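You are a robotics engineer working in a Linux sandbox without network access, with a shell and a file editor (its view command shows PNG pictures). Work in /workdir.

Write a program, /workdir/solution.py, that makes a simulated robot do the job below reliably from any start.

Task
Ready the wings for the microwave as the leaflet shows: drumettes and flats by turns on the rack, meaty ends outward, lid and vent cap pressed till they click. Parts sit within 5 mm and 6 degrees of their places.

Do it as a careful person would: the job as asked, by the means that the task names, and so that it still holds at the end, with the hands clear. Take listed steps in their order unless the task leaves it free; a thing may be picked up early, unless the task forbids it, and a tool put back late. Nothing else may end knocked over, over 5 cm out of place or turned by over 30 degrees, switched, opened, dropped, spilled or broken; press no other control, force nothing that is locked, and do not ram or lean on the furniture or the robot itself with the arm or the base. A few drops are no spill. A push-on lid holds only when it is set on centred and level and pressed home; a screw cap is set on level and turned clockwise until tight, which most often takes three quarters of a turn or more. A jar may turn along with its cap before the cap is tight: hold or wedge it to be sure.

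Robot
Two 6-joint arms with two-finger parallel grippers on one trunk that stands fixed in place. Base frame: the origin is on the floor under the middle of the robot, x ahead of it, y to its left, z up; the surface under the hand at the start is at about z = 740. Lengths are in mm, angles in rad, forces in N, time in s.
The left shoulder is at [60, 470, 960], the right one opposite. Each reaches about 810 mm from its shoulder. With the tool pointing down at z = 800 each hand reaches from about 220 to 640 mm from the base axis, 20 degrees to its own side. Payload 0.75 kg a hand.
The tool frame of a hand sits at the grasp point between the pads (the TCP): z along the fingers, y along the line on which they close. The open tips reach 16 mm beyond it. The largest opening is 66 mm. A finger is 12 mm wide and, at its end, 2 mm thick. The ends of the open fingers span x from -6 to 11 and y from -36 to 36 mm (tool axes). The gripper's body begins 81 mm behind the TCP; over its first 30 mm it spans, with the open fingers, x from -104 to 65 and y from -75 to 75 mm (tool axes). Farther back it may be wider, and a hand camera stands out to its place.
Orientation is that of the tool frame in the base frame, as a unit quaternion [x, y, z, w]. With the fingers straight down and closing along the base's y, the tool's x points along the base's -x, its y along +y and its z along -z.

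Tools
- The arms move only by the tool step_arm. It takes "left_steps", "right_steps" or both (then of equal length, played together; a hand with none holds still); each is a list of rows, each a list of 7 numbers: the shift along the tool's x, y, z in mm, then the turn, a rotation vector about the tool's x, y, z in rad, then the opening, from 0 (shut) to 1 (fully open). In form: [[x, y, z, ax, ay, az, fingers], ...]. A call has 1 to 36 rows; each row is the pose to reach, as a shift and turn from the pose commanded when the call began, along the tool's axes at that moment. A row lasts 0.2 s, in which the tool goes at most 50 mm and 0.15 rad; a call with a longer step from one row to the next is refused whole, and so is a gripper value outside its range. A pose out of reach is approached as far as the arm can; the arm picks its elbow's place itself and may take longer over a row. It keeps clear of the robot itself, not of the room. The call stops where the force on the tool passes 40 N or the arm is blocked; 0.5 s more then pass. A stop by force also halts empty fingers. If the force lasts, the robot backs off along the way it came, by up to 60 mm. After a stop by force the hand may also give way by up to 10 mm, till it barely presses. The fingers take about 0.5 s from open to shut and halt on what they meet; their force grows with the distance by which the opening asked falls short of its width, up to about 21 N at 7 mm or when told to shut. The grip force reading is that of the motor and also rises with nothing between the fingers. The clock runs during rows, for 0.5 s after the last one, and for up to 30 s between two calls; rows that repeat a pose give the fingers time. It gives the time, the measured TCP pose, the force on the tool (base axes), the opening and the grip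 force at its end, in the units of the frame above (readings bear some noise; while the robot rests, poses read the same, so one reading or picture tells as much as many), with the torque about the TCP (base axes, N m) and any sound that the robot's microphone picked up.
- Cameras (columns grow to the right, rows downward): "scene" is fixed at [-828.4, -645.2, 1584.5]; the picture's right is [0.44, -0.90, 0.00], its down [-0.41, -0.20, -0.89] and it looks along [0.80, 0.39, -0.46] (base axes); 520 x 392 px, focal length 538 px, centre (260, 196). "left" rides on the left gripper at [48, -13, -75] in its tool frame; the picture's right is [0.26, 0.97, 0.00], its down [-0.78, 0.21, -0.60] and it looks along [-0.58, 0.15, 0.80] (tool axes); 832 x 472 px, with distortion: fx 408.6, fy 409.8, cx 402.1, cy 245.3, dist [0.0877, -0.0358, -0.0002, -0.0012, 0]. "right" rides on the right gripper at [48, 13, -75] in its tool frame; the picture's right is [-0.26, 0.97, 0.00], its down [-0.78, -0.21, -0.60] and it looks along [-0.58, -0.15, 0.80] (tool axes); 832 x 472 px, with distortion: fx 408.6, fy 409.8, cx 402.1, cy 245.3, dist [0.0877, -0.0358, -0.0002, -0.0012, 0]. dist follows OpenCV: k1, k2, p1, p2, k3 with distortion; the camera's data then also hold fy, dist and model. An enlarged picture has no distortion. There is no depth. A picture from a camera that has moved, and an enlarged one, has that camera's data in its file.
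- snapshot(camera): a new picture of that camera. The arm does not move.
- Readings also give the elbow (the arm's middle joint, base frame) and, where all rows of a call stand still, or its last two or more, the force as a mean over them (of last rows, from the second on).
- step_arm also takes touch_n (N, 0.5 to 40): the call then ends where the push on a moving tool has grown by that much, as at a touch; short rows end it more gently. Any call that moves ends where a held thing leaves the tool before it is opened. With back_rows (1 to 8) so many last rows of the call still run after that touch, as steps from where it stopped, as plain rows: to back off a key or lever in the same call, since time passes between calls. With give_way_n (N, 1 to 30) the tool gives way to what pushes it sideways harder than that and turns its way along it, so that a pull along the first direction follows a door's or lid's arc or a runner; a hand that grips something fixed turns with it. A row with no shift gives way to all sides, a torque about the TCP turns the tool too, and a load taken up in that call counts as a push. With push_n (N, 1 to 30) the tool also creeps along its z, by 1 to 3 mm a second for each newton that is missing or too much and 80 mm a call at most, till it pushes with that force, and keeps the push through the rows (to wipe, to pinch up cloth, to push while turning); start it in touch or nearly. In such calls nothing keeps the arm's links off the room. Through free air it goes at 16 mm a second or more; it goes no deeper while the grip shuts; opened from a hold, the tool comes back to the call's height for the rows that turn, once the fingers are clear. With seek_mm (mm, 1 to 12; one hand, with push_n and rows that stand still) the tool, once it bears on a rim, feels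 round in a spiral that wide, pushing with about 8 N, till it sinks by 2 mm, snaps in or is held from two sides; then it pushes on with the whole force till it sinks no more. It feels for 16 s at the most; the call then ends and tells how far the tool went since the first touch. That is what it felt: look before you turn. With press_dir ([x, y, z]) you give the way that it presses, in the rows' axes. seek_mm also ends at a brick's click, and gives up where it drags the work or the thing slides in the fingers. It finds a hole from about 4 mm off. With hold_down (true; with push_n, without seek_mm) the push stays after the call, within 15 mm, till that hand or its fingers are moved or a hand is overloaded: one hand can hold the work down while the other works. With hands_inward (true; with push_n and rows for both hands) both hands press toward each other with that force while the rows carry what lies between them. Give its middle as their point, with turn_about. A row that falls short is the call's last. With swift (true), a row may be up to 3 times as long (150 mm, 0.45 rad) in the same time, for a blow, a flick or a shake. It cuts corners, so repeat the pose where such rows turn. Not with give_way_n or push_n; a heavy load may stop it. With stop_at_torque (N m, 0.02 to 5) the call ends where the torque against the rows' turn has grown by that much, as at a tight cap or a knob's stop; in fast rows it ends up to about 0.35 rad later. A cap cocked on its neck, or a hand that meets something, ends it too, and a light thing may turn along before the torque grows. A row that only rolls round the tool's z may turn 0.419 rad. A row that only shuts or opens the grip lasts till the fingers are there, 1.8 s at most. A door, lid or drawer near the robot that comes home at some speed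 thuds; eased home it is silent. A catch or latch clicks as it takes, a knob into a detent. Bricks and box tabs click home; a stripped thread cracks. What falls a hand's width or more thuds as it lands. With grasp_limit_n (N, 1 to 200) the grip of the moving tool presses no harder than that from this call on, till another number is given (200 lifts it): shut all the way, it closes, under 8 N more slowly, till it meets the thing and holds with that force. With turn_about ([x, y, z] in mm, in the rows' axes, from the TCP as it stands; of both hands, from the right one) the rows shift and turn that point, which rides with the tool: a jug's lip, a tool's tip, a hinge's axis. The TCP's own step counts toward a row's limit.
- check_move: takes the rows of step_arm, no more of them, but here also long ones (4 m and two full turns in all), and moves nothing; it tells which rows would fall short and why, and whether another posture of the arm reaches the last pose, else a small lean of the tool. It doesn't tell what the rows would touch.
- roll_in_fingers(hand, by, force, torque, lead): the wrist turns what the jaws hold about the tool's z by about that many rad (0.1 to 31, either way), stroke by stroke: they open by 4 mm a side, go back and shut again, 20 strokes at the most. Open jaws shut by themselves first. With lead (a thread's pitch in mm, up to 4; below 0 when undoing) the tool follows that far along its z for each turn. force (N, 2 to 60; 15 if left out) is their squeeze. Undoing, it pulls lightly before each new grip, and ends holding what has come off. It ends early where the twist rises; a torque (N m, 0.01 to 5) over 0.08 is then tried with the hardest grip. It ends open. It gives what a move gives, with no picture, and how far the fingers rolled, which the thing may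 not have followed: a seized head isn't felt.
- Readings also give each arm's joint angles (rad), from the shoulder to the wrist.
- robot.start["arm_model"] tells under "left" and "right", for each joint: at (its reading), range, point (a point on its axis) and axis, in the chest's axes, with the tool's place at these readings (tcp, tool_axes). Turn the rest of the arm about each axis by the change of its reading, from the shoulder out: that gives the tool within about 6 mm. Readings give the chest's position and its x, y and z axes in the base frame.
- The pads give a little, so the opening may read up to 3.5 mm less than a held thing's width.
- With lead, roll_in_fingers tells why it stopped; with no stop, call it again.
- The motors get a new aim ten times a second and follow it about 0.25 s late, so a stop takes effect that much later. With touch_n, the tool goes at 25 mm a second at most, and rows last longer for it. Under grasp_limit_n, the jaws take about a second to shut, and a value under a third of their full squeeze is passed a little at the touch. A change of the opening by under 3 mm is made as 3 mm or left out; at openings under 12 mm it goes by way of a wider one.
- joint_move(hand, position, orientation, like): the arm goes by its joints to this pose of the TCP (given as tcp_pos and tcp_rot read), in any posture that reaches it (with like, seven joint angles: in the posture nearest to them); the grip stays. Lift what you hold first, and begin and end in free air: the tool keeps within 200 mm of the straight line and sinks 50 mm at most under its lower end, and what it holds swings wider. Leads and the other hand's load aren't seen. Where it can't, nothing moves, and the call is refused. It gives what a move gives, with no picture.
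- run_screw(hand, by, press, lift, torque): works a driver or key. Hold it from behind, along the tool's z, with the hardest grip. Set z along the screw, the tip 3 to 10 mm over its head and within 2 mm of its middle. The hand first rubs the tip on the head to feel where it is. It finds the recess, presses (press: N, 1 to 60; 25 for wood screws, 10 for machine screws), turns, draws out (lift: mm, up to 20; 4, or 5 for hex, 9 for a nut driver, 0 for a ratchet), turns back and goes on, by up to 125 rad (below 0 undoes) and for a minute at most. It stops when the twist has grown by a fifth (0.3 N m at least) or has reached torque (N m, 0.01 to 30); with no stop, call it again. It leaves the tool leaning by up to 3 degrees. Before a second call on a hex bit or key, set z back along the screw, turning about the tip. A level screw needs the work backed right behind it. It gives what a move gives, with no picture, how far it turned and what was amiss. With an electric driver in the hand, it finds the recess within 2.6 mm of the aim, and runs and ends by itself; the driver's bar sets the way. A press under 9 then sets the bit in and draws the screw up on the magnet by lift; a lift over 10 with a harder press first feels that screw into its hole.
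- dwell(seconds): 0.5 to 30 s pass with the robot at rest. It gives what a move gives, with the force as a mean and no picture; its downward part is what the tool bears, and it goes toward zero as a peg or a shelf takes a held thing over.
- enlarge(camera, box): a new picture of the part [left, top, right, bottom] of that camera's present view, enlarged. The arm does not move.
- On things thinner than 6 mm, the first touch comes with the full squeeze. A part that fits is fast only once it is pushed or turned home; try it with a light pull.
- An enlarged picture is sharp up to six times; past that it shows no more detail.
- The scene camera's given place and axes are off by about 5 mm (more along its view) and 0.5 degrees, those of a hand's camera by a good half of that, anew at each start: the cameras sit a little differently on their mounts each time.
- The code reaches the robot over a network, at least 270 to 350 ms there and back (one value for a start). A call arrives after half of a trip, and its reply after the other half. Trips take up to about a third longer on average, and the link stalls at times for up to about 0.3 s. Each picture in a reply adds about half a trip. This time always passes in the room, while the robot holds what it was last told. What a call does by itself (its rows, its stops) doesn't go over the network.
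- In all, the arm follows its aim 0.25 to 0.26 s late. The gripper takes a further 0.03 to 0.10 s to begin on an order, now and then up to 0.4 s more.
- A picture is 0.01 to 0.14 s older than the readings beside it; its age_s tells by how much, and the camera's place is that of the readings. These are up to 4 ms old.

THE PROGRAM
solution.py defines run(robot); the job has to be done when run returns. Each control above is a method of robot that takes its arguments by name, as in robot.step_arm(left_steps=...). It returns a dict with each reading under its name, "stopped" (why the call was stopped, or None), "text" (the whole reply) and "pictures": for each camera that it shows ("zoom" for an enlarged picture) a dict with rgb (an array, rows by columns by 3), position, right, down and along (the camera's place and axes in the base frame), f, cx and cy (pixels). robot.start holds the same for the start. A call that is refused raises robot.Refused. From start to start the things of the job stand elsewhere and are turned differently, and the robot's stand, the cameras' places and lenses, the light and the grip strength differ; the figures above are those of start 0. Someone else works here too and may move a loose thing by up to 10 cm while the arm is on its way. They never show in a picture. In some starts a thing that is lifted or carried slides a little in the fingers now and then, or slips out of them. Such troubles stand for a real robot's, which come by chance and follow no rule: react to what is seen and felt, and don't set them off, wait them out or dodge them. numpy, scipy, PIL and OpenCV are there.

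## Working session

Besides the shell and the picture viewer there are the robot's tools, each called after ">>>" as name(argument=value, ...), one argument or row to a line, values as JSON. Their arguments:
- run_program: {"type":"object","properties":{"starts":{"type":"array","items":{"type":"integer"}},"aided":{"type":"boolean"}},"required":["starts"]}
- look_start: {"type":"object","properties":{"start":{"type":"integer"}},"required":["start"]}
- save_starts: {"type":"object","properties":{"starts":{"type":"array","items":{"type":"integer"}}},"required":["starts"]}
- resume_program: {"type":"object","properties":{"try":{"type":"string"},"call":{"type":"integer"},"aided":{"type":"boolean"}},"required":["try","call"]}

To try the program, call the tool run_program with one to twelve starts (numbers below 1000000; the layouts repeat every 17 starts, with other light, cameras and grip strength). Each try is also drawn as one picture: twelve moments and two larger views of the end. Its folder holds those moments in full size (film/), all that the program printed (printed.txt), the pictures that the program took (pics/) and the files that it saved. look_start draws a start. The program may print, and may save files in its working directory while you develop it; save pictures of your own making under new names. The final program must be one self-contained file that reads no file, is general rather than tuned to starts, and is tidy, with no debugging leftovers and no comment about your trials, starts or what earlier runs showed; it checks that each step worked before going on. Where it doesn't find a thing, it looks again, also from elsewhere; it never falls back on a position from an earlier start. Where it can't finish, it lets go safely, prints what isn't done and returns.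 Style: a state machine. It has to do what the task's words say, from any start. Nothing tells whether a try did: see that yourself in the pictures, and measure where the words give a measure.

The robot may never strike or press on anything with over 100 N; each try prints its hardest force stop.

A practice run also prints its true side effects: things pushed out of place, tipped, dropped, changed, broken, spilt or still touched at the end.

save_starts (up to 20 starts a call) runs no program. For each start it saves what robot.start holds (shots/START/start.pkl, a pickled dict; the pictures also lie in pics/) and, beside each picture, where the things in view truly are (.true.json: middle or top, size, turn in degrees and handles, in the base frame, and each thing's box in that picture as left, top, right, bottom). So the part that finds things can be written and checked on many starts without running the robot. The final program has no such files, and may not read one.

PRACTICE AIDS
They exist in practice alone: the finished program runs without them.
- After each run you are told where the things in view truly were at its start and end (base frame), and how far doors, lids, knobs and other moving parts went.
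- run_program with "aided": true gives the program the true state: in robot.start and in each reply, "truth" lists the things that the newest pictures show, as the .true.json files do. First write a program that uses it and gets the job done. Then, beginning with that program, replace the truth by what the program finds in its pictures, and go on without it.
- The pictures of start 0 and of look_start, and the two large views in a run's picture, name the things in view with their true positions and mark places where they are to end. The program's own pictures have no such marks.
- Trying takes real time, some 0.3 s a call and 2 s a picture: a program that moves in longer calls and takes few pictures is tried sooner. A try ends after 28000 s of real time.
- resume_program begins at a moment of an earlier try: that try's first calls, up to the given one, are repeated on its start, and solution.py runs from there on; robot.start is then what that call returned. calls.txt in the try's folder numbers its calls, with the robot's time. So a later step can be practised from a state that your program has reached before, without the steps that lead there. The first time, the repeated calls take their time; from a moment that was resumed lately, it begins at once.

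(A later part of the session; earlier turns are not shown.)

View /tmp/scenes.png

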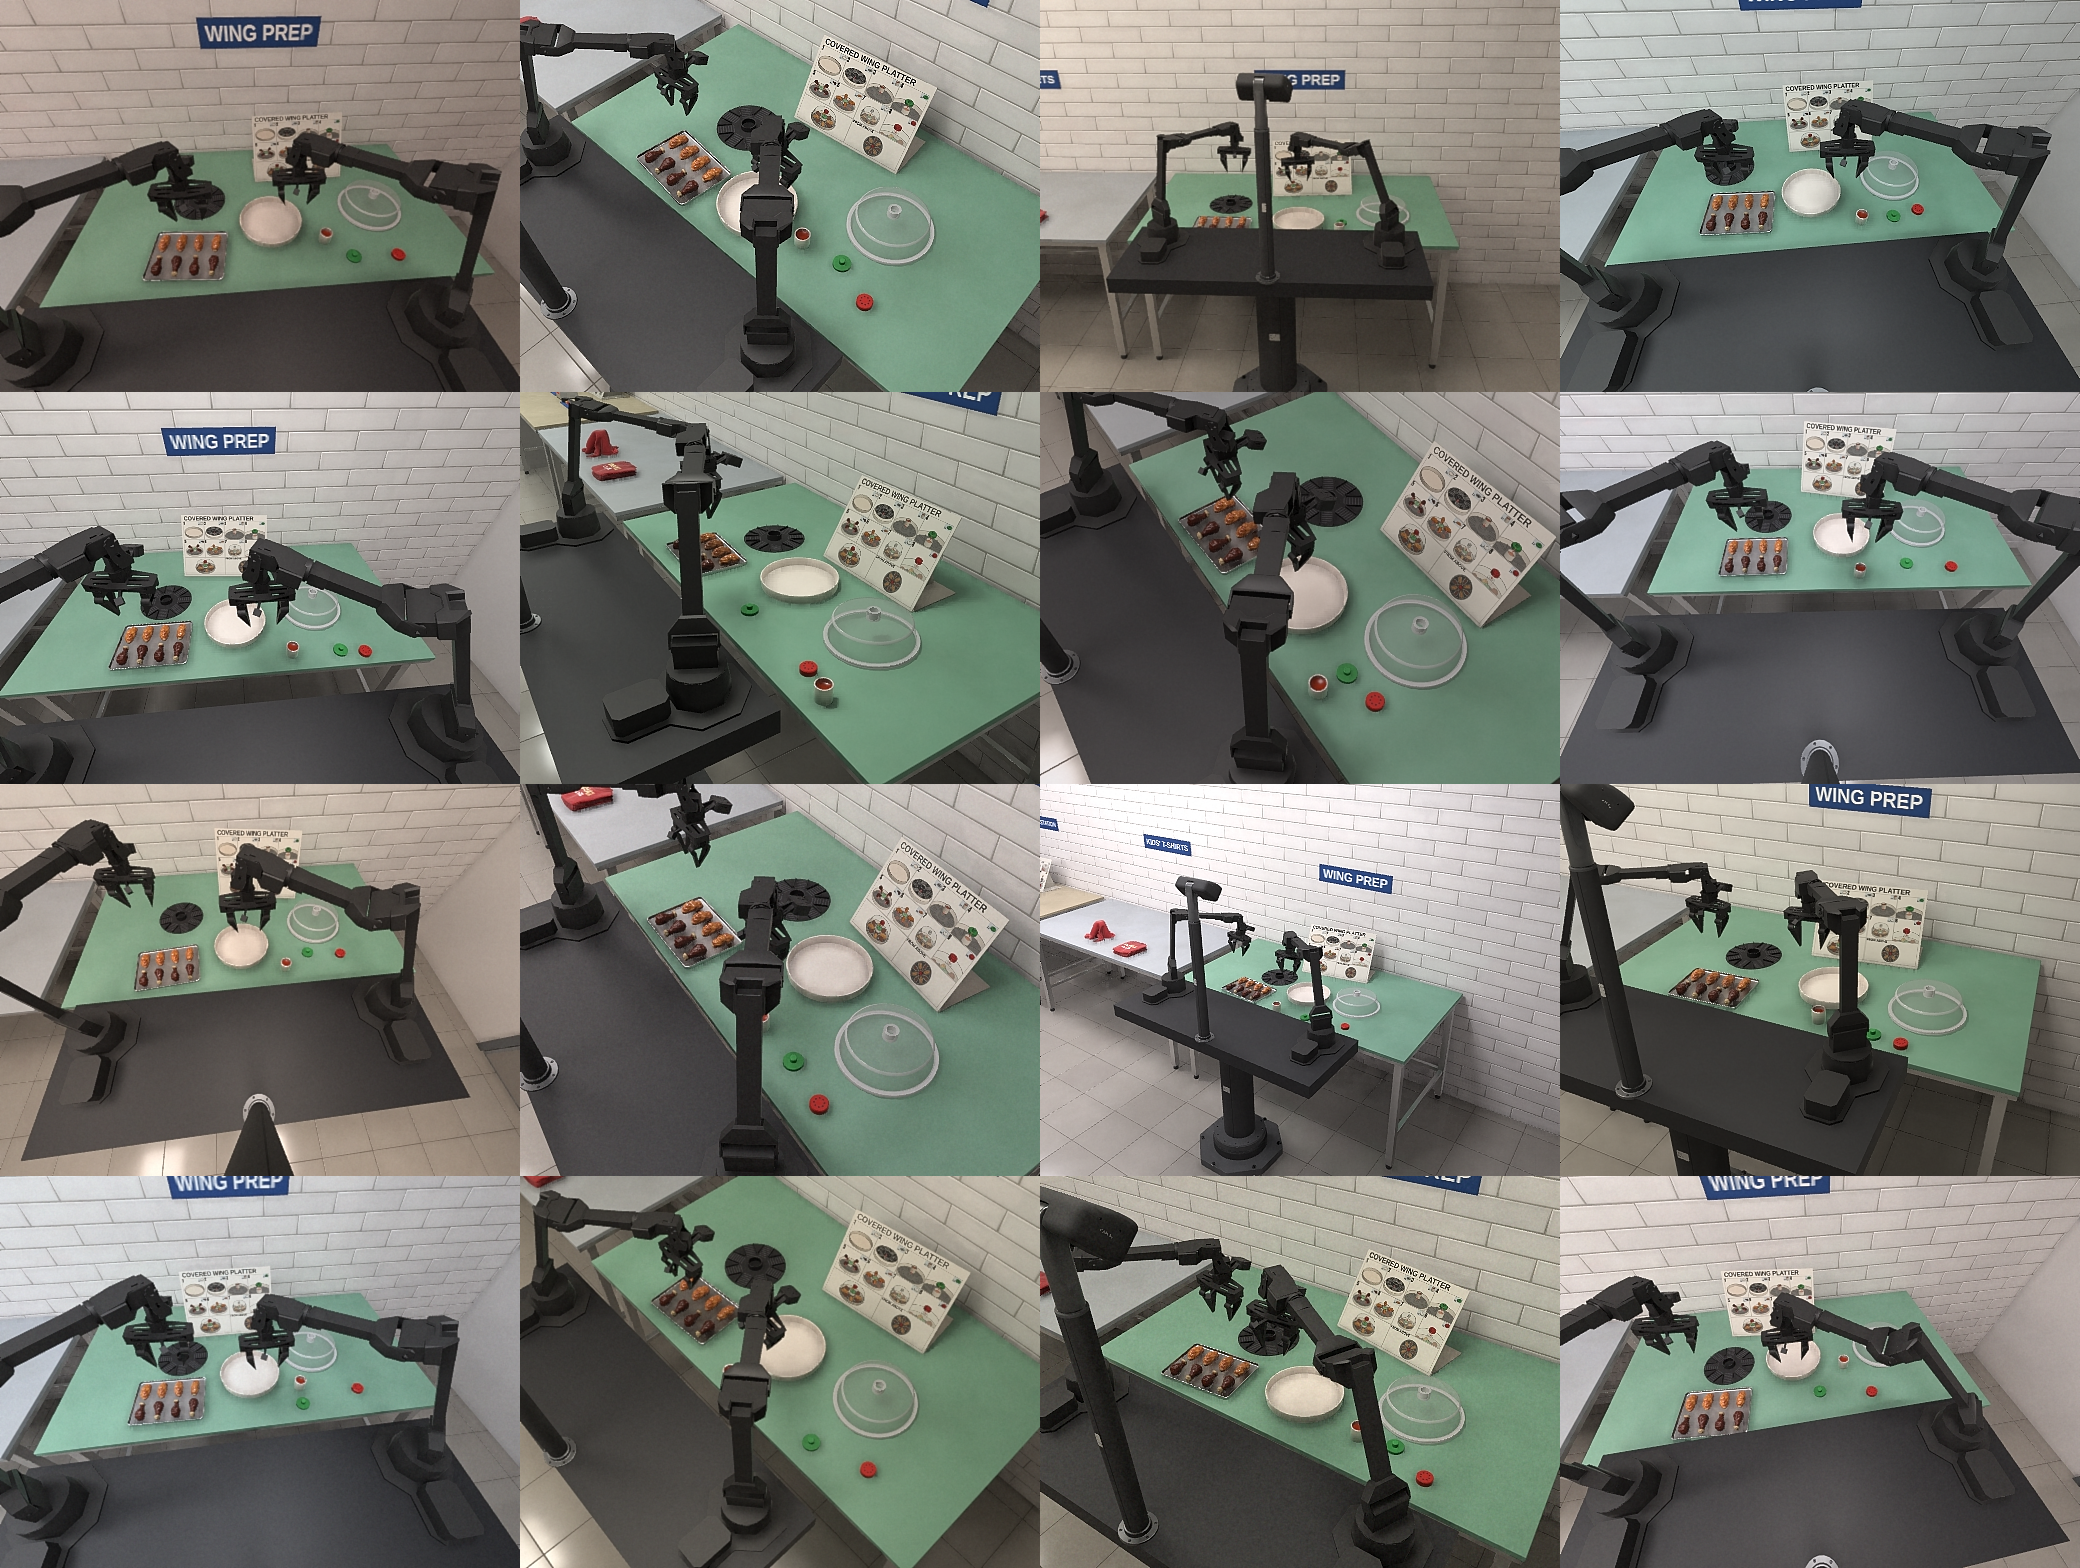

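```bash
cd /workdir && ls -R runs/002_start0 && cat runs/002_start0/calls.txt
```

```text
runs/002_start0:
calls.txt
film
film.png
pics
printed.txt
solution.py

runs/002_start0/film:
00_0s.png
01_0s.png
02_0s.png
03_5s.png
04_5s.png
05_5s.png
06_5s.png
07_5s.png
08_5s.png
09_5s.png
10_5s.png
11_5s.png

runs/002_start0/pics:
000_left.json
000_left.png
000_right.json
000_right.png
000_scene.json
000_scene.png
001_zoom.json
001_zoom.png
002_zoom.json
002_zoom.png
003_zoom.json
003_zoom.png
004_zoom.json
004_zoom.png
005_zoom.json
005_zoom.png
006_zoom.json
006_zoom.png
007_left.json
007_left.png
1 0.2 s enlarge
2 0.8 s enlarge
3 1.3 s enlarge
4 1.9 s enlarge
5 2.5 s enlarge
6 3.0 s enlarge
7 3.5 s snapshot
8 4.8 s step_arm
9 5.2 s check_move
```

View /workdir/runs/002_start0/film.png

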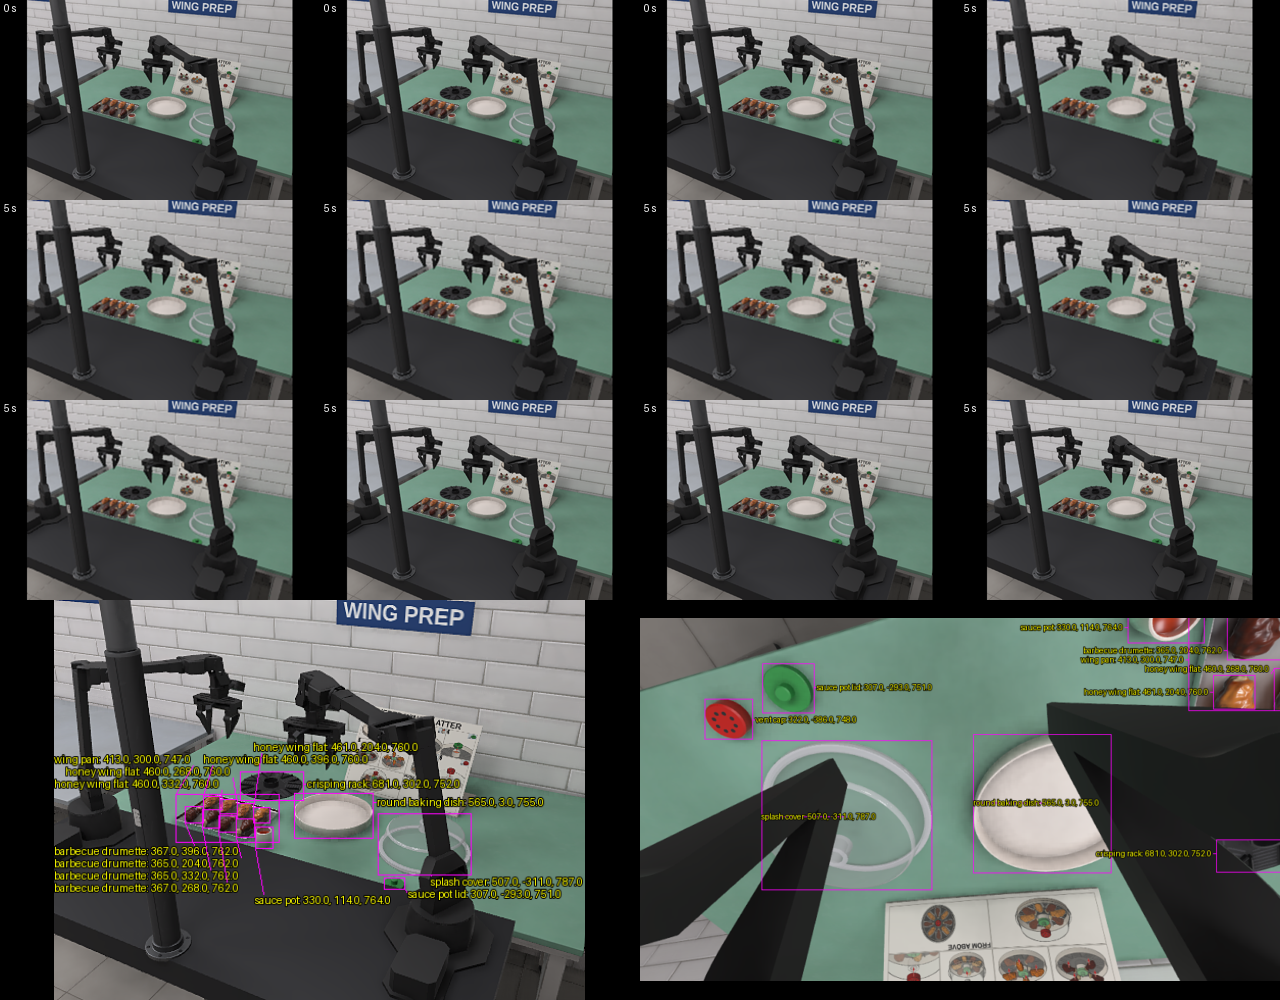

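```bash
cd /workdir && cat > solution.py <<'E'
import numpy as np
from PIL import Image
def run(robot):
    x0,y0,x1,y1=335,45,520,235
    robot.enlarge(camera='scene', box=[x0,y0,x1,y1])
    for (a,b) in [(345,55),(400,85),(440,115),(335,110),(385,140),(430,165)]:
        robot.enlarge(camera='scene', box=[a,b,min(520,a+87),b+66])
E
```

```text
(no output)
```

>>> run_program(
  starts=[7],
)

```text
start 7: the program ran to its end; ended at 4 s after 7 calls; force stops 0; side effects: none; picture: runs/003_start7/film.png
truly, at the start (base frame, mm): round baking dish middle [406.0, -82.0, 755.0], turned 89.0 degrees; crisping rack middle [676.0, 185.0, 752.0], turned -81.0 degrees; barbecue drumette middle [298.0, 330.0, 762.0], turned 7.0 degrees; honey wing flat middle [394.0, 272.0, 760.0], turned 0.0 degrees; barbecue drumette middle [307.0, 139.0, 762.0], turned -179.0 degrees; honey wing flat middle [397.0, 208.0, 760.0], turned 5.0 degrees; barbecue drumette middle [300.0, 267.0, 762.0], turned -174.0 degrees; honey wing flat middle [391.0, 336.0, 760.0], turned -2.0 degrees; barbecue drumette middle [305.0, 202.0, 762.0], turned 8.0 degrees; honey wing flat middle [402.0, 144.0, 760.0], turned 179.0 degrees; sauce pot middle [283.0, -341.0, 764.0], turned -84.0 degrees; splash cover middle [568.0, -363.0, 787.0], turned -91.0 degrees; sauce pot lid middle [369.0, -341.0, 751.0], turned 59.0 degrees; vent cap middle [380.0, -440.0, 748.0], turned 57.0 degrees; wing pan middle [349.0, 237.0, 747.0], turned -87.0 degrees
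truly, at the end (base frame, mm): round baking dish middle [406.0, -82.0, 755.0], turned 89.0 degrees; crisping rack middle [676.0, 185.0, 752.0], turned -81.0 degrees; barbecue drumette middle [298.0, 330.0, 762.0], turned 7.0 degrees; honey wing flat middle [394.0, 272.0, 760.0], turned 0.0 degrees; barbecue drumette middle [307.0, 139.0, 762.0], turned -179.0 degrees; honey wing flat middle [397.0, 208.0, 760.0], turned 5.0 degrees; barbecue drumette middle [300.0, 267.0, 762.0], turned -174.0 degrees; honey wing flat middle [391.0, 336.0, 760.0], turned -2.0 degrees; barbecue drumette middle [305.0, 202.0, 762.0], turned 8.0 degrees; honey wing flat middle [402.0, 144.0, 760.0], turned 179.0 degrees; sauce pot middle [283.0, -341.0, 764.0], turned -84.0 degrees; splash cover middle [568.0, -363.0, 787.0], turned -91.0 degrees; sauce pot lid middle [369.0, -341.0, 751.0], turned 59.0 degrees; vent cap middle [380.0, -440.0, 748.0], turned 57.0 degrees; wing pan middle [349.0, 237.0, 747.0], turned -87.0 degrees
```

```bash
cd /workdir && python3 - <<'E'
from PIL import Image
import glob
d=sorted(glob.glob('runs/*_start7'))[-1]
W=Image.new('RGB',(520*3,392*3))
for i in range(7):
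    W.paste(Image.open(f'{d}/pics/00{i+1}_zoom.png'),(((i-1)%3)*520,((i-1)//3)*392) if i else (0,784))
W.save('/tmp/a.png')
E
```

```text
(no output)
```

View /tmp/a.png

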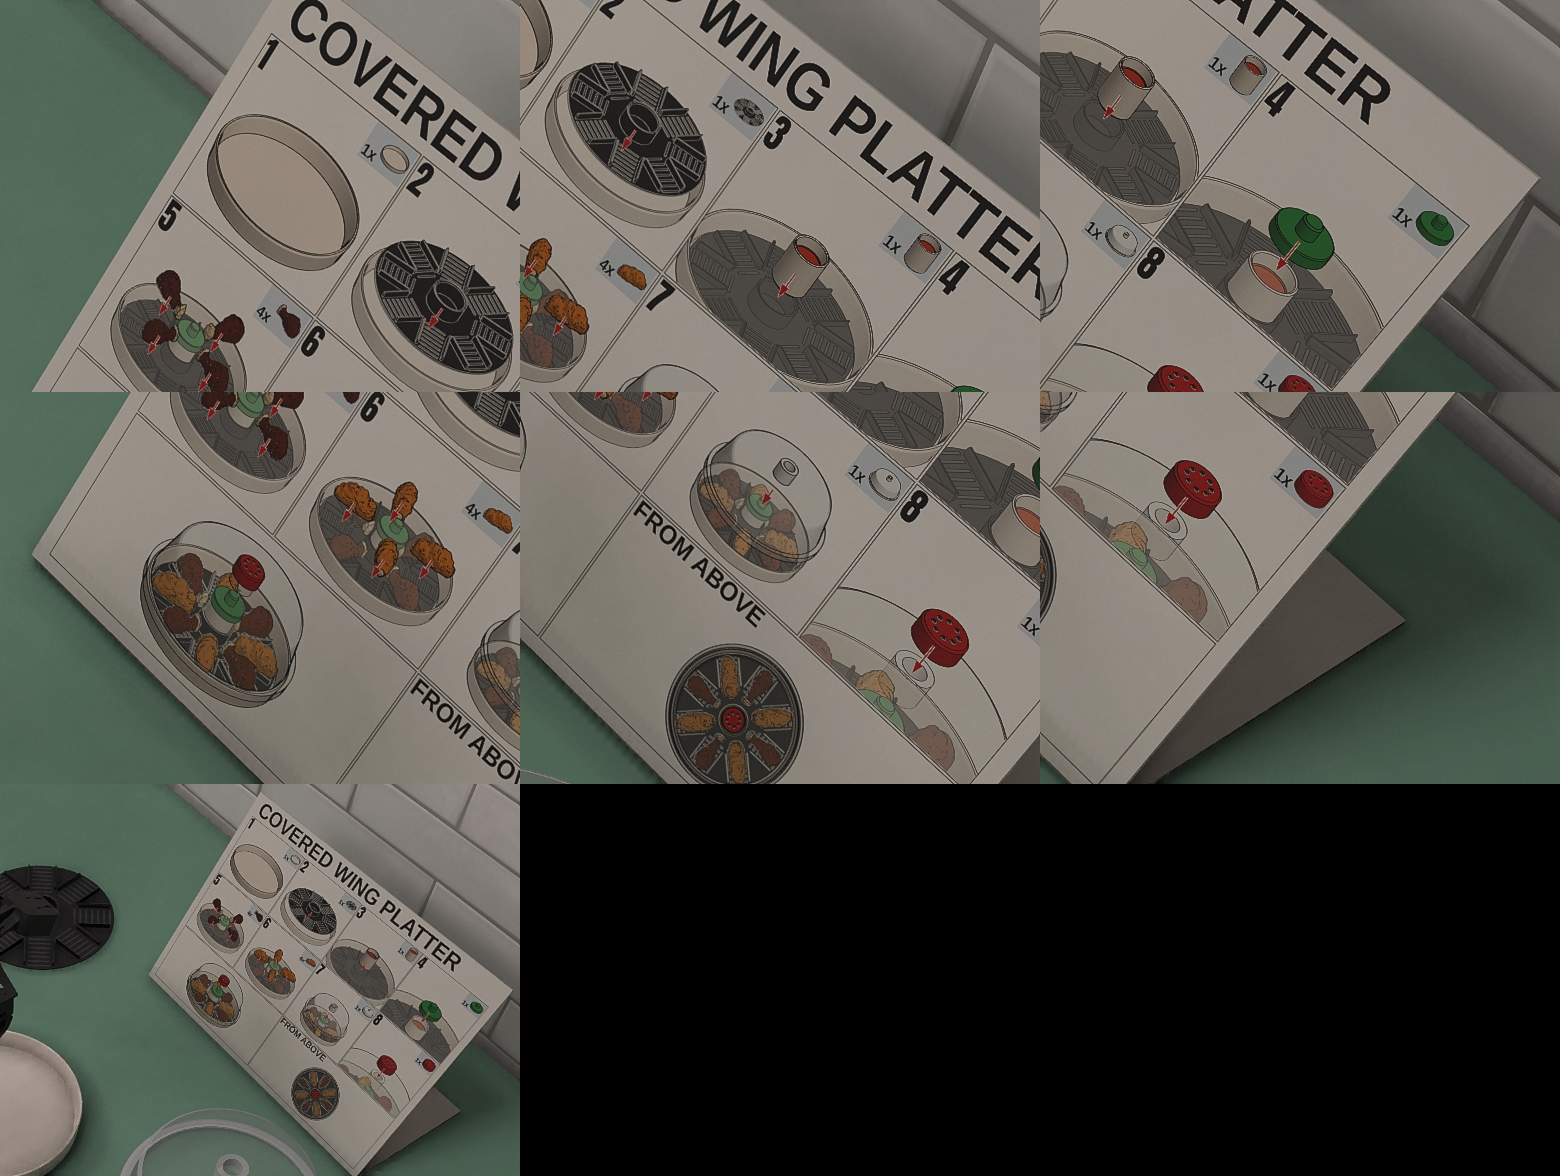

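```bash
cd /workdir && python3 - <<'E'
from PIL import Image
d='runs/002_start0'
W=Image.new('RGB',(832*2,474*2))
for i in range(4):
    W.paste(Image.open(f'{d}/pics/00{i+2}_zoom.png'),((i%2)*832,(i//2)*474))
W.save('/tmp/a.png')
E
```

```text
(no output)
```

View /tmp/a.png

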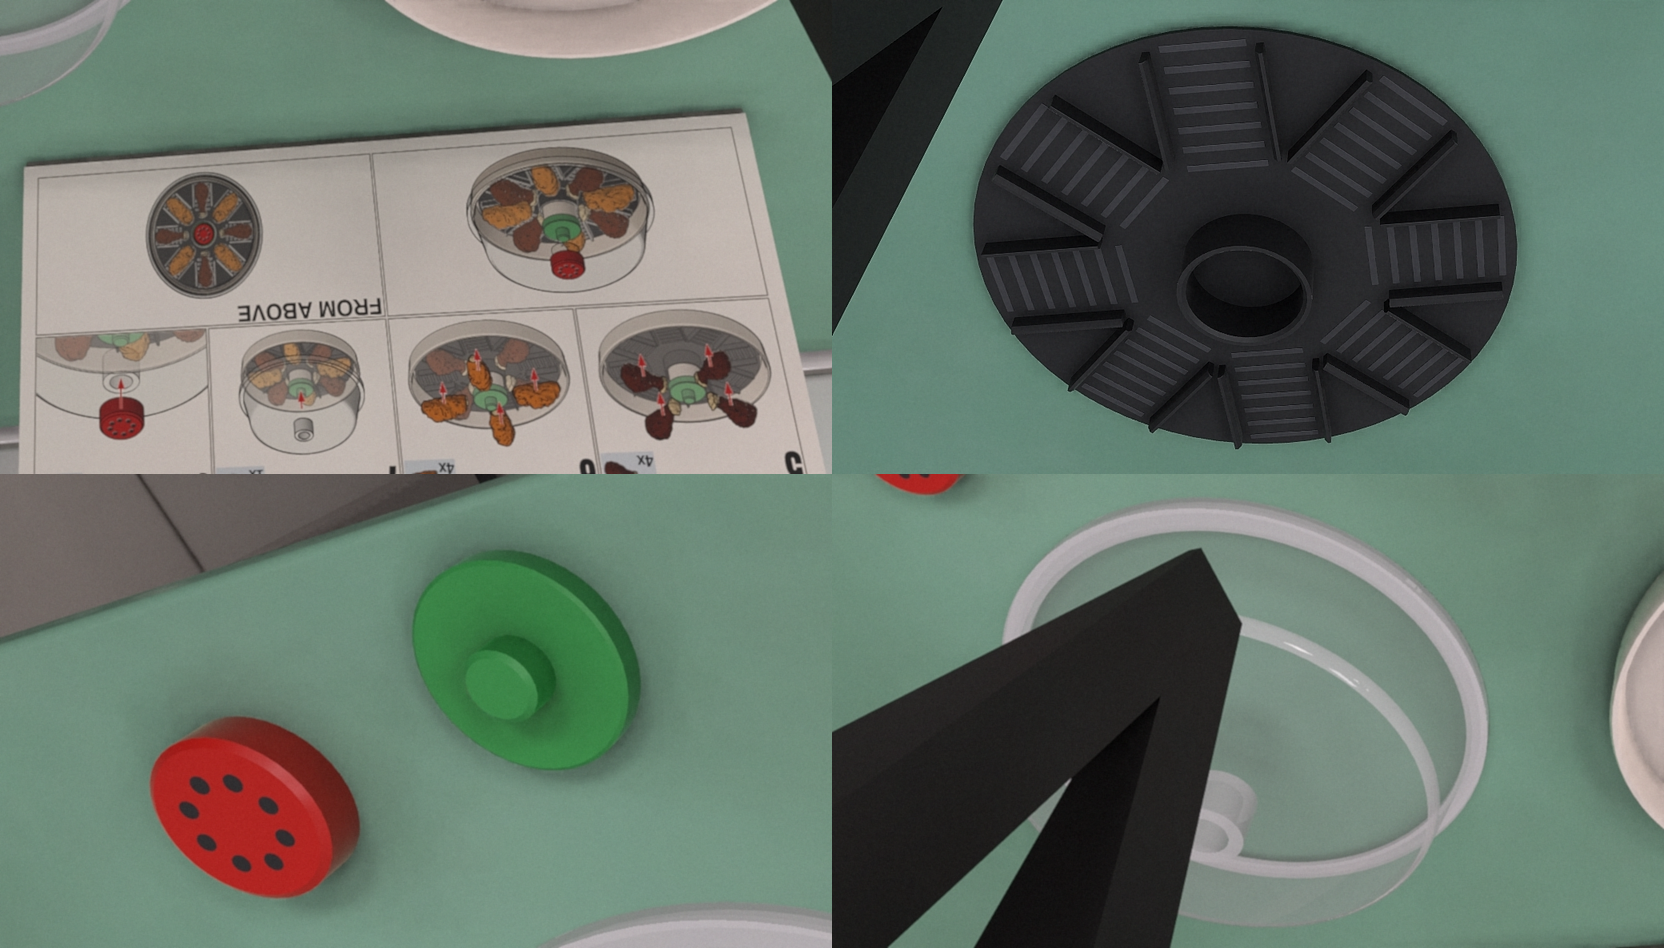

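```bash
mkdir -p /workdir/dev && cd /workdir/dev && cat > base.py <<'E'
import numpy as np, pickle, time, cv2
from scipy.spatial.transform import Rotation as Rot
np.set_printoptions(precision=2, suppress=True, linewidth=160)
DOWN=np.diag([-1.,1,-1])
SH={'left':np.array([60.,470,960]),'right':np.array([60.,-470,960])}
def rz(a): return Rot.from_rotvec([0,0,a]).as_matrix()
def rv(v): return Rot.from_rotvec(v).as_matrix()
def tool(yaw,tilt=0.,roll=0.):
    # yaw: heading of tool -x; tilt>0: fingers swing toward the heading
    return rz(yaw)@rv([0,-tilt,0])@rv([roll,0,0])@DOWN
CAM={'left':(np.array([48.,-13,-75]),np.array([-0.58,0.15,0.80])),'right':(np.array([48.,13,-75]),np.array([-0.58,-0.15,0.80]))}
class Rig:
    def __init__(s,robot):
        s.r=robot; s.last=robot.start; s.log=[('start',None,s.strip(robot.start))]
        s.cmd={h:s.pose(h) for h in SH}; s.grip={h:s.last[h+'_gripper_width']/66 for h in SH}
    def strip(s,r):
        d={k:v for k,v in r.items() if k!='pictures'}
        d['pictures']={c:dict(p) for c,p in r.get('pictures',{}).items()}
        return d
    def call(s,name,**k):
        r=getattr(s.r,name)(**k)
        s.log.append((name,dict(k,cmd=dict(s.cmd)),s.strip(r)))
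        if 'left_tcp_pos' in r: s.last=r
        return r
    def save(s): pickle.dump(s.log,open('log.pkl','wb'))
    def pose(s,h):
        return np.array(s.last[h+'_tcp_pos']),Rot.from_quat(s.last[h+'_tcp_rot']).as_matrix()
    def move(s,h,p,R=None,grip=None,v=40,w=0.12,hold=0,**k):
        p0,R0=s.cmd[h]; R=R0 if R is None else R; p=np.array(p,float)
        g=s.grip[h] if grip is None else grip
        d=R0.T@(p-p0); a=Rot.from_matrix(R0.T@R).as_rotvec()
        n=int(max(1,np.ceil(np.linalg.norm(d)/v),np.ceil(np.linalg.norm(a)/w)))
        if n+hold>36:
            s.move(h,(p+p0)/2,R0@rv(a/2),g,v,w,**k); return s.move(h,p,R,g,v,w,hold,**k)
        rows=[[*(d*t),*(a*t),g] for t in list(np.arange(1,n+1)/n)+[1]*hold]
        rows=[[float(x) for x in r] for r in rows]
        s.cmd[h]=(p,R); s.grip[h]=g
        r=s.call('step_arm',**{h+'_steps':rows},**k)
        pm,Rm=s.pose(h)
        print(h,'cmd',p,'err',pm-p,np.degrees(Rot.from_matrix(Rm@R.T).as_rotvec()),'F',r[h+'_contact_force'],'w',r[h+'_gripper_width'],r[h+'_gripper_force'],'stop',r['stopped'], [x for x in r['text'].split('\n') if not x.startswith(('left_','right_','clock','chest','left joints','right joints'))])
        return r
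    def snap(s,c): return s.call('snapshot',camera=c)
    def zoom(s,c,box): return s.call('enlarge',camera=c,box=[int(b) for b in box])
    def aim(s,h,target,dist,yaw,tilt,off=0):
        R=tool(yaw,tilt); c,al=CAM[h]
        d=al+off*np.array([0.78,0,0.6]); d/=np.linalg.norm(d)
        return s.move(h,np.array(target)-R@(c+d*dist),R)
def things(r,name):
    return [t for t in r['truth'] if name in t['name']]
E
cat > t1.py <<'E'
def run(robot):
    g=Rig(robot)
    print(robot.start['truth'])
    D=np.radians
    try:
        # leaflet
        g.move('right',[450,-120,1000],tool(0,D(15)))
        r=g.snap('right'); print(r.keys()); print(r.get('truth'))
        g.move('right',[560,-120,900],tool(D(0),D(30)))
        g.snap('right')
        g.move('right',[560,-120,1000],tool(D(0),D(0)))
        g.snap('right')
        g.move('right',[300,-340,1000],tool(D(0),D(0)))
        g.snap('right')
        g.move('right',[270,-340,900],tool(D(0),D(0)))
        g.snap('right')
        g.move('right',[450,-311,930],tool(D(0),D(0)))
        g.snap('right')
        g.move('right',[270,-340,810],tool(D(0),D(0)))
        g.snap('right')
        g.move('right',[270,-340,950],tool(D(0),D(0)))
        g.move('right',[360,-100,1000],tool(D(30),D(0)))
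        g.snap('right')
        g.move('left',[300,300,1000],tool(0,0))
        g.snap('left')
        g.move('left',[300,300,900],tool(0,0))
        g.snap('left')
        g.move('left',[430,300,860],tool(0,0))
        g.snap('left')
        g.move('left',[530,302,900],tool(0,0))
        g.snap('left')
        g.move('left',[600,302,900],tool(0,D(-10)))
        g.snap('left')
        g.move('left',[300,150,850],tool(D(-45),D(0)))
        g.snap('left')
    finally:
        g.save()
E
cat base.py t1.py > ../solution.py
```

```text
(no output)
```

>>> run_program(
  starts=[0],
  aided=true,
)

```text
start 0: the program ran to its end; ended at 36 s after 29 calls; force stops 1, the hardest at 46 N; side effects: none; picture: runs/004_start0/film.png
truly, at the start (base frame, mm): round baking dish middle [565.0, 3.0, 755.0], turned -2.0 degrees; crisping rack middle [681.0, 302.0, 752.0], turned -73.0 degrees; barbecue drumette middle [367.0, 396.0, 762.0], turned 4.0 degrees; honey wing flat middle [460.0, 332.0, 760.0], turned -3.0 degrees; barbecue drumette middle [365.0, 204.0, 762.0], turned 178.0 degrees; honey wing flat middle [460.0, 268.0, 760.0], turned 2.0 degrees; barbecue drumette middle [365.0, 332.0, 762.0], turned -177.0 degrees; honey wing flat middle [460.0, 396.0, 760.0], turned -5.0 degrees; barbecue drumette middle [367.0, 268.0, 762.0], turned 5.0 degrees; honey wing flat middle [461.0, 204.0, 760.0], turned 176.0 degrees; sauce pot middle [330.0, 114.0, 764.0], turned -52.0 degrees; splash cover middle [507.0, -311.0, 787.0], turned -84.0 degrees; sauce pot lid middle [307.0, -293.0, 751.0], turned 78.0 degrees; vent cap middle [322.0, -386.0, 748.0], turned -169.0 degrees; wing pan middle [413.0, 300.0, 747.0], turned -90.0 degrees
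truly, at the end (base frame, mm): round baking dish middle [565.0, 3.0, 755.0], turned -2.0 degrees; crisping rack middle [681.0, 302.0, 752.0], turned -73.0 degrees; barbecue drumette middle [367.0, 396.0, 762.0], turned 4.0 degrees; honey wing flat middle [460.0, 332.0, 760.0], turned -3.0 degrees; barbecue drumette middle [365.0, 204.0, 762.0], turned 178.0 degrees; honey wing flat middle [460.0, 268.0, 760.0], turned 2.0 degrees; barbecue drumette middle [365.0, 332.0, 762.0], turned -177.0 degrees; honey wing flat middle [460.0, 396.0, 760.0], turned -5.0 degrees; barbecue drumette middle [367.0, 268.0, 762.0], turned 5.0 degrees; honey wing flat middle [461.0, 204.0, 760.0], turned 176.0 degrees; sauce pot middle [330.0, 114.0, 764.0], turned -52.0 degrees; splash cover middle [507.0, -311.0, 787.0], turned -84.0 degrees; sauce pot lid middle [307.0, -293.0, 751.0], turned 78.0 degrees; wing pan middle [413.0, 300.0, 747.0], turned -90.0 degrees
2.  -0.6] [0.05 1.4  0.25] F [-8.9, -7.9, -0.3] w 66.0 0.1 stop None []
right cmd [ 560. -120. 1000.] err [ -2.3   3.7 -46.3] [  0.46 -12.86   0.  ] F [-10.4, -6.9, -2.2] w 66.0 0.1 stop None ['right hand out of reach, approached as far as the arm can: row 3 (row 3: the arm is stretched; short by 5.0 mm and 0.035 rad)']
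right cmd [ 300. -340. 1000.] err [   9.8    3.4 -106.5] [  0.92 -13.1   -0.23] F [3.9, 4.2, -1.3] w 66.0 0.1 stop None []
right cmd [ 270. -340.  900.] err [  35.7    2.7 -105.3] [  1.15 -13.89  -0.69] F [1.5, -0.8, 2.5] w 66.0 0.1 stop None []
right cmd [ 450. -311.  930.] err [ 12.9   2.9 -70.2] [  0.92 -12.97   0.11] F [-6.9, -1.7, 0.5] w 66.0 0.1 stop None []
right cmd [ 270. -340.  810.] err [164.5  21.9  17.2] [  2.53 -19.     0.  ] F [-4.5, -1.1, 1.9] w 65.8 0.0 stop stopped in row 5 (right hand): the force on the tool passed its limit at 46 N (the readings are from after the stop); the commanded pose is now the measured one ['stops so far: 1, the hardest at 46 N', 'stopped in row 5 (right hand): the force on the tool passed its limit at 46 N (the readings are from after the stop); the commanded pose is now the measured one']
right cmd [ 270. -340.  950.] err [119.8  11.   -0.2] [  1.96 -18.19  -0.35] F [-0.4, -1.5, -4.7] w 66.0 0.0 stop None ['stops so far: 1, the hardest at 46 N']
right cmd [ 360. -100. 1000.] err [95.8 10.6 43.7] [  2.22 -18.95  -0.26] F [-7.4, -9.2, -3.9] w 66.0 0.1 stop None ['stops so far: 1, the hardest at 46 N']
left cmd [ 300.  300. 1000.] err [ 1.4 -0.5  1.1] [0.   0.23 0.  ] F [5.5, -3.8, 2.0] w 66.0 0.1 stop None ['stops so far: 1, the hardest at 46 N']
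left cmd [300. 300. 900.] err [ 1.4 -0.8  6. ] [-0.34 -0.46  0.11] F [1.4, 0.7, 3.3] w 66.0 0.0 stop None ['stops so far: 1, the hardest at 46 N']
left cmd [430. 300. 860.] err [-4.1 -0.9  1.1] [0.11 0.23 0.23] F [-6.9, 3.4, 0.5] w 66.0 0.0 stop None ['stops so far: 1, the hardest at 46 N']
left cmd [530. 302. 900.] err [-5.  -0.5 -0.2] [0.   0.46 0.34] F [-10.0, 3.0, -0.8] w 66.0 0.2 stop None ['stops so far: 1, the hardest at 46 N']
left cmd [600. 302. 900.] err [-7.3 -1.2 -0.4] [ 0.13 -1.17  0.22] F [-5.9, 2.0, 1.0] w 66.0 0.0 stop None ['left hand out of reach, approached as far as the arm can: row 2 (row 2: the arm is stretched; short by 9.0 mm and 0.017 rad)', 'stops so far: 1, the hardest at 46 N']
left cmd [300. 150. 850.] err [ -5.5   0.7 -10.6] [ 0.95 -1.01 -0.03] F [4.7, -6.7, -2.8] w 66.0 0.1 stop None ['stops so far: 1, the hardest at 46 N']
```

```bash
cd /workdir && cat > dev/mont.py <<'E'
import sys,glob
from PIL import Image, ImageDraw
def mont(files,cols,out,scale=1.0):
    ims=[Image.open(f).convert('RGB') for f in files]
    w=int(max(i.width for i in ims)*scale); h=int(max(i.height for i in ims)*scale)
    W=Image.new('RGB',(w*cols,h*((len(ims)+cols-1)//cols)))
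    for k,(i,f) in enumerate(zip(ims,files)):
        i=i.resize((int(i.width*scale),int(i.height*scale)),Image.LANCZOS)
        ImageDraw.Draw(i).text((3,3),f.split('/')[-1],fill=(255,255,0))
        W.paste(i,((k%cols)*w,(k//cols)*h))
    W.save(out)
if __name__=='__main__':
    mont(sys.argv[3:],int(sys.argv[1]),'/tmp/a.png',float(sys.argv[2]))
E
head -c 3500 runs/004_start0/printed.txt | tail -c 2000; ls runs/004_start0 runs/004_start0/pics; python3 dev/mont.py 2 1 runs/004_start0/pics/00[12]_right.png runs/004_start0/pics/01[0-4]_left.png runs/004_start0/pics/009_left.png
```

```text
764.0], 'size': [46.0, 46.0, 48.0], 'yaw': -52.0, 'tilt': 0, 'foot_top_z': [740.0, 788.0]}, {'name': 'splash cover', 'centre': [507.0, -311.0, 787.0], 'size': [257.0, 257.0, 94.0], 'yaw': -84.0, 'tilt': 0, 'foot_top_z': [740.0, 834.0]}, {'name': 'sauce pot lid', 'centre': [307.0, -293.0, 751.0], 'size': [53.0, 53.0, 23.0], 'yaw': 78.0, 'tilt': 0, 'foot_top_z': [740.0, 763.0]}, {'name': 'vent cap', 'centre': [322.0, -386.0, 748.0], 'size': [46.0, 46.0, 17.0], 'yaw': -169.0, 'tilt': 0, 'foot_top_z': [740.0, 757.0]}, {'name': 'wing pan', 'centre': [413.0, 300.0, 747.0], 'size': [270.0, 200.0, 14.0], 'yaw': -90.0, 'tilt': 0, 'foot_top_z': [740.0, 754.0]}]
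right cmd [ 450. -120. 1000.] err [-2.3 -1.3  2.7] [ 0.37  0.41 -0.18] F [-5.2, -5.4, -0.9] w 66.0 0.1 stop None []
dict_keys(['stopped', 'text', 'taken', 'truth', 'pictures'])
[{'name': 'round baking dish', 'centre': [565.0, 3.0, 755.0], 'size': [246.0, 246.0, 30.0], 'yaw': -2.0, 'tilt': 0, 'foot_top_z': [740.0, 770.0]}, {'name': 'crisping rack', 'centre': [681.0, 302.0, 752.0], 'size': [224.0, 224.0, 24.0], 'yaw': -73.0, 'tilt': 0, 'foot_top_z': [740.0, 764.0]}, {'name': 'barbecue drumette', 'centre': [367.0, 396.0, 762.0], 'size': [75.0, 36.0, 35.0], 'yaw': 4.0, 'tilt': 0, 'foot_top_z': [744.0, 779.0]}, {'name': 'honey wing flat', 'centre': [460.0, 332.0, 760.0], 'size': [75.0, 34.0, 32.0], 'yaw': -3.0, 'tilt': 0, 'foot_top_z': [744.0, 776.0]}, {'name': 'barbecue drumette', 'centre': [365.0, 204.0, 762.0], 'size': [75.0, 36.0, 35.0], 'yaw': 178.0, 'tilt': 0, 'foot_top_z': [744.0, 779.0]}, {'name': 'honey wing flat', 'centre': [460.0, 268.0, 760.0], 'size': [75.0, 34.0, 32.0], 'yaw': 2.0, 'tilt': 0, 'foot_top_z': [744.0, 776.0]}, {'name': 'barbecue drumette', 'centre': [365.0, 332.0, 762.0], 'size': [75.0, 36.0, 35.0], 'yaw': -177.0, 'tilt': 0, 'foot_top_z': [744.0, 779.0]}, {'name': 'honey wing flat', 'centre': [460.0, 396.0, 760.0], 'size': [75.0, 34.0, 32.0], 'yaw': -5.0, 'tilt': 0, 'foot_top_z': [744.0, 776.0]}, runs/004_start0:
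calls.txt
film
film.png
log.pkl
pics
printed.txt
solution.py

runs/004_start0/pics:
000_left.json
000_left.png
000_right.json
000_right.png
000_scene.json
000_scene.png
002_right.json
002_right.png
004_right.json
004_right.png
007_right.json
007_right.png
009_right.json
009_right.png
012_right.json
012_right.png
014_right.json
014_right.png
016_right.json
016_right.png
020_right.json
020_right.png
023_left.json
023_left.png
025_left.json
025_left.png
027_left.json
027_left.png
030_left.json
030_left.png
032_left.json
032_left.png
035_left.json
035_left.pngTraceback (most recent call last):
  File "/workdir/dev/mont.py", line 13, in <module>
    mont(sys.argv[3:],int(sys.argv[1]),'/tmp/a.png',float(sys.argv[2]))
    ~~~~^^^^^^^^^^^^^^^^^^^^^^^^^^^^^^^^^^^^^^^^^^^^^^^^^^^^^^^^^^^^^^^
  File "/workdir/dev/mont.py", line 4, in mont
    ims=[Image.open(f).convert('RGB') for f in files]
         ~~~~~~~~~~^^^
    fp = builtins.open(filename, "rb")
FileNotFoundError: [Errno 2] No such file or directory: 'runs/004_start0/pics/01[0-4]_left.png'
```

View /tmp/a.png

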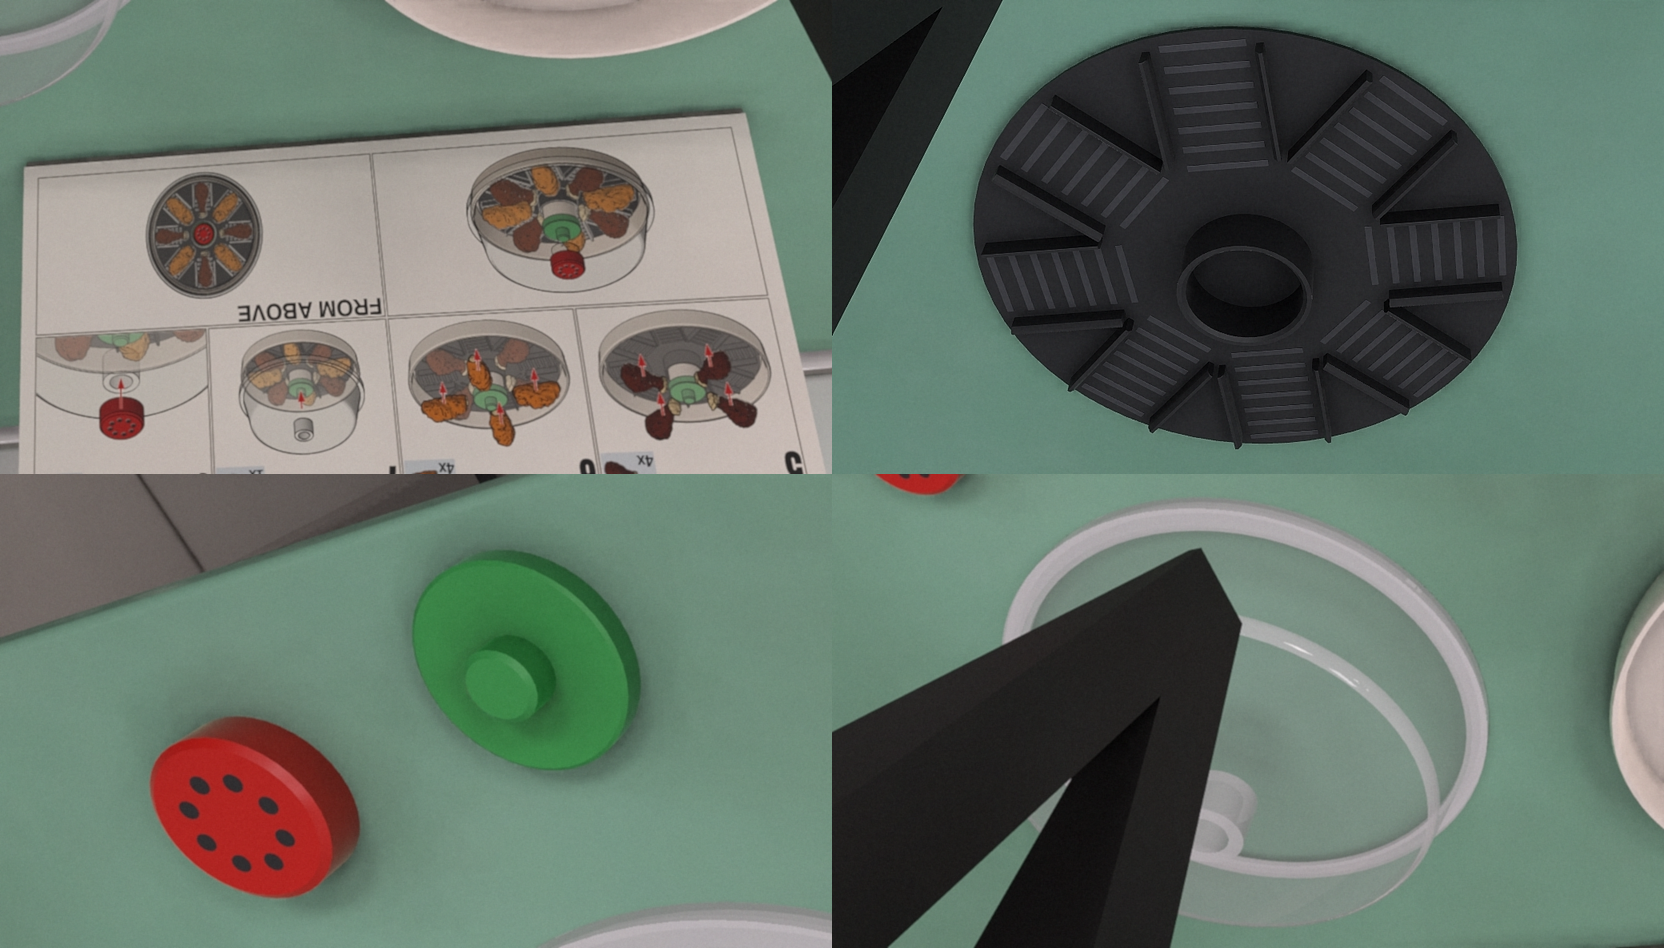

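```bash
cd /workdir && python3 dev/mont.py 2 1 runs/004_start0/pics/00[24]_right.png runs/004_start0/pics/0[23]*_left.png
```

```text
(no output)
```

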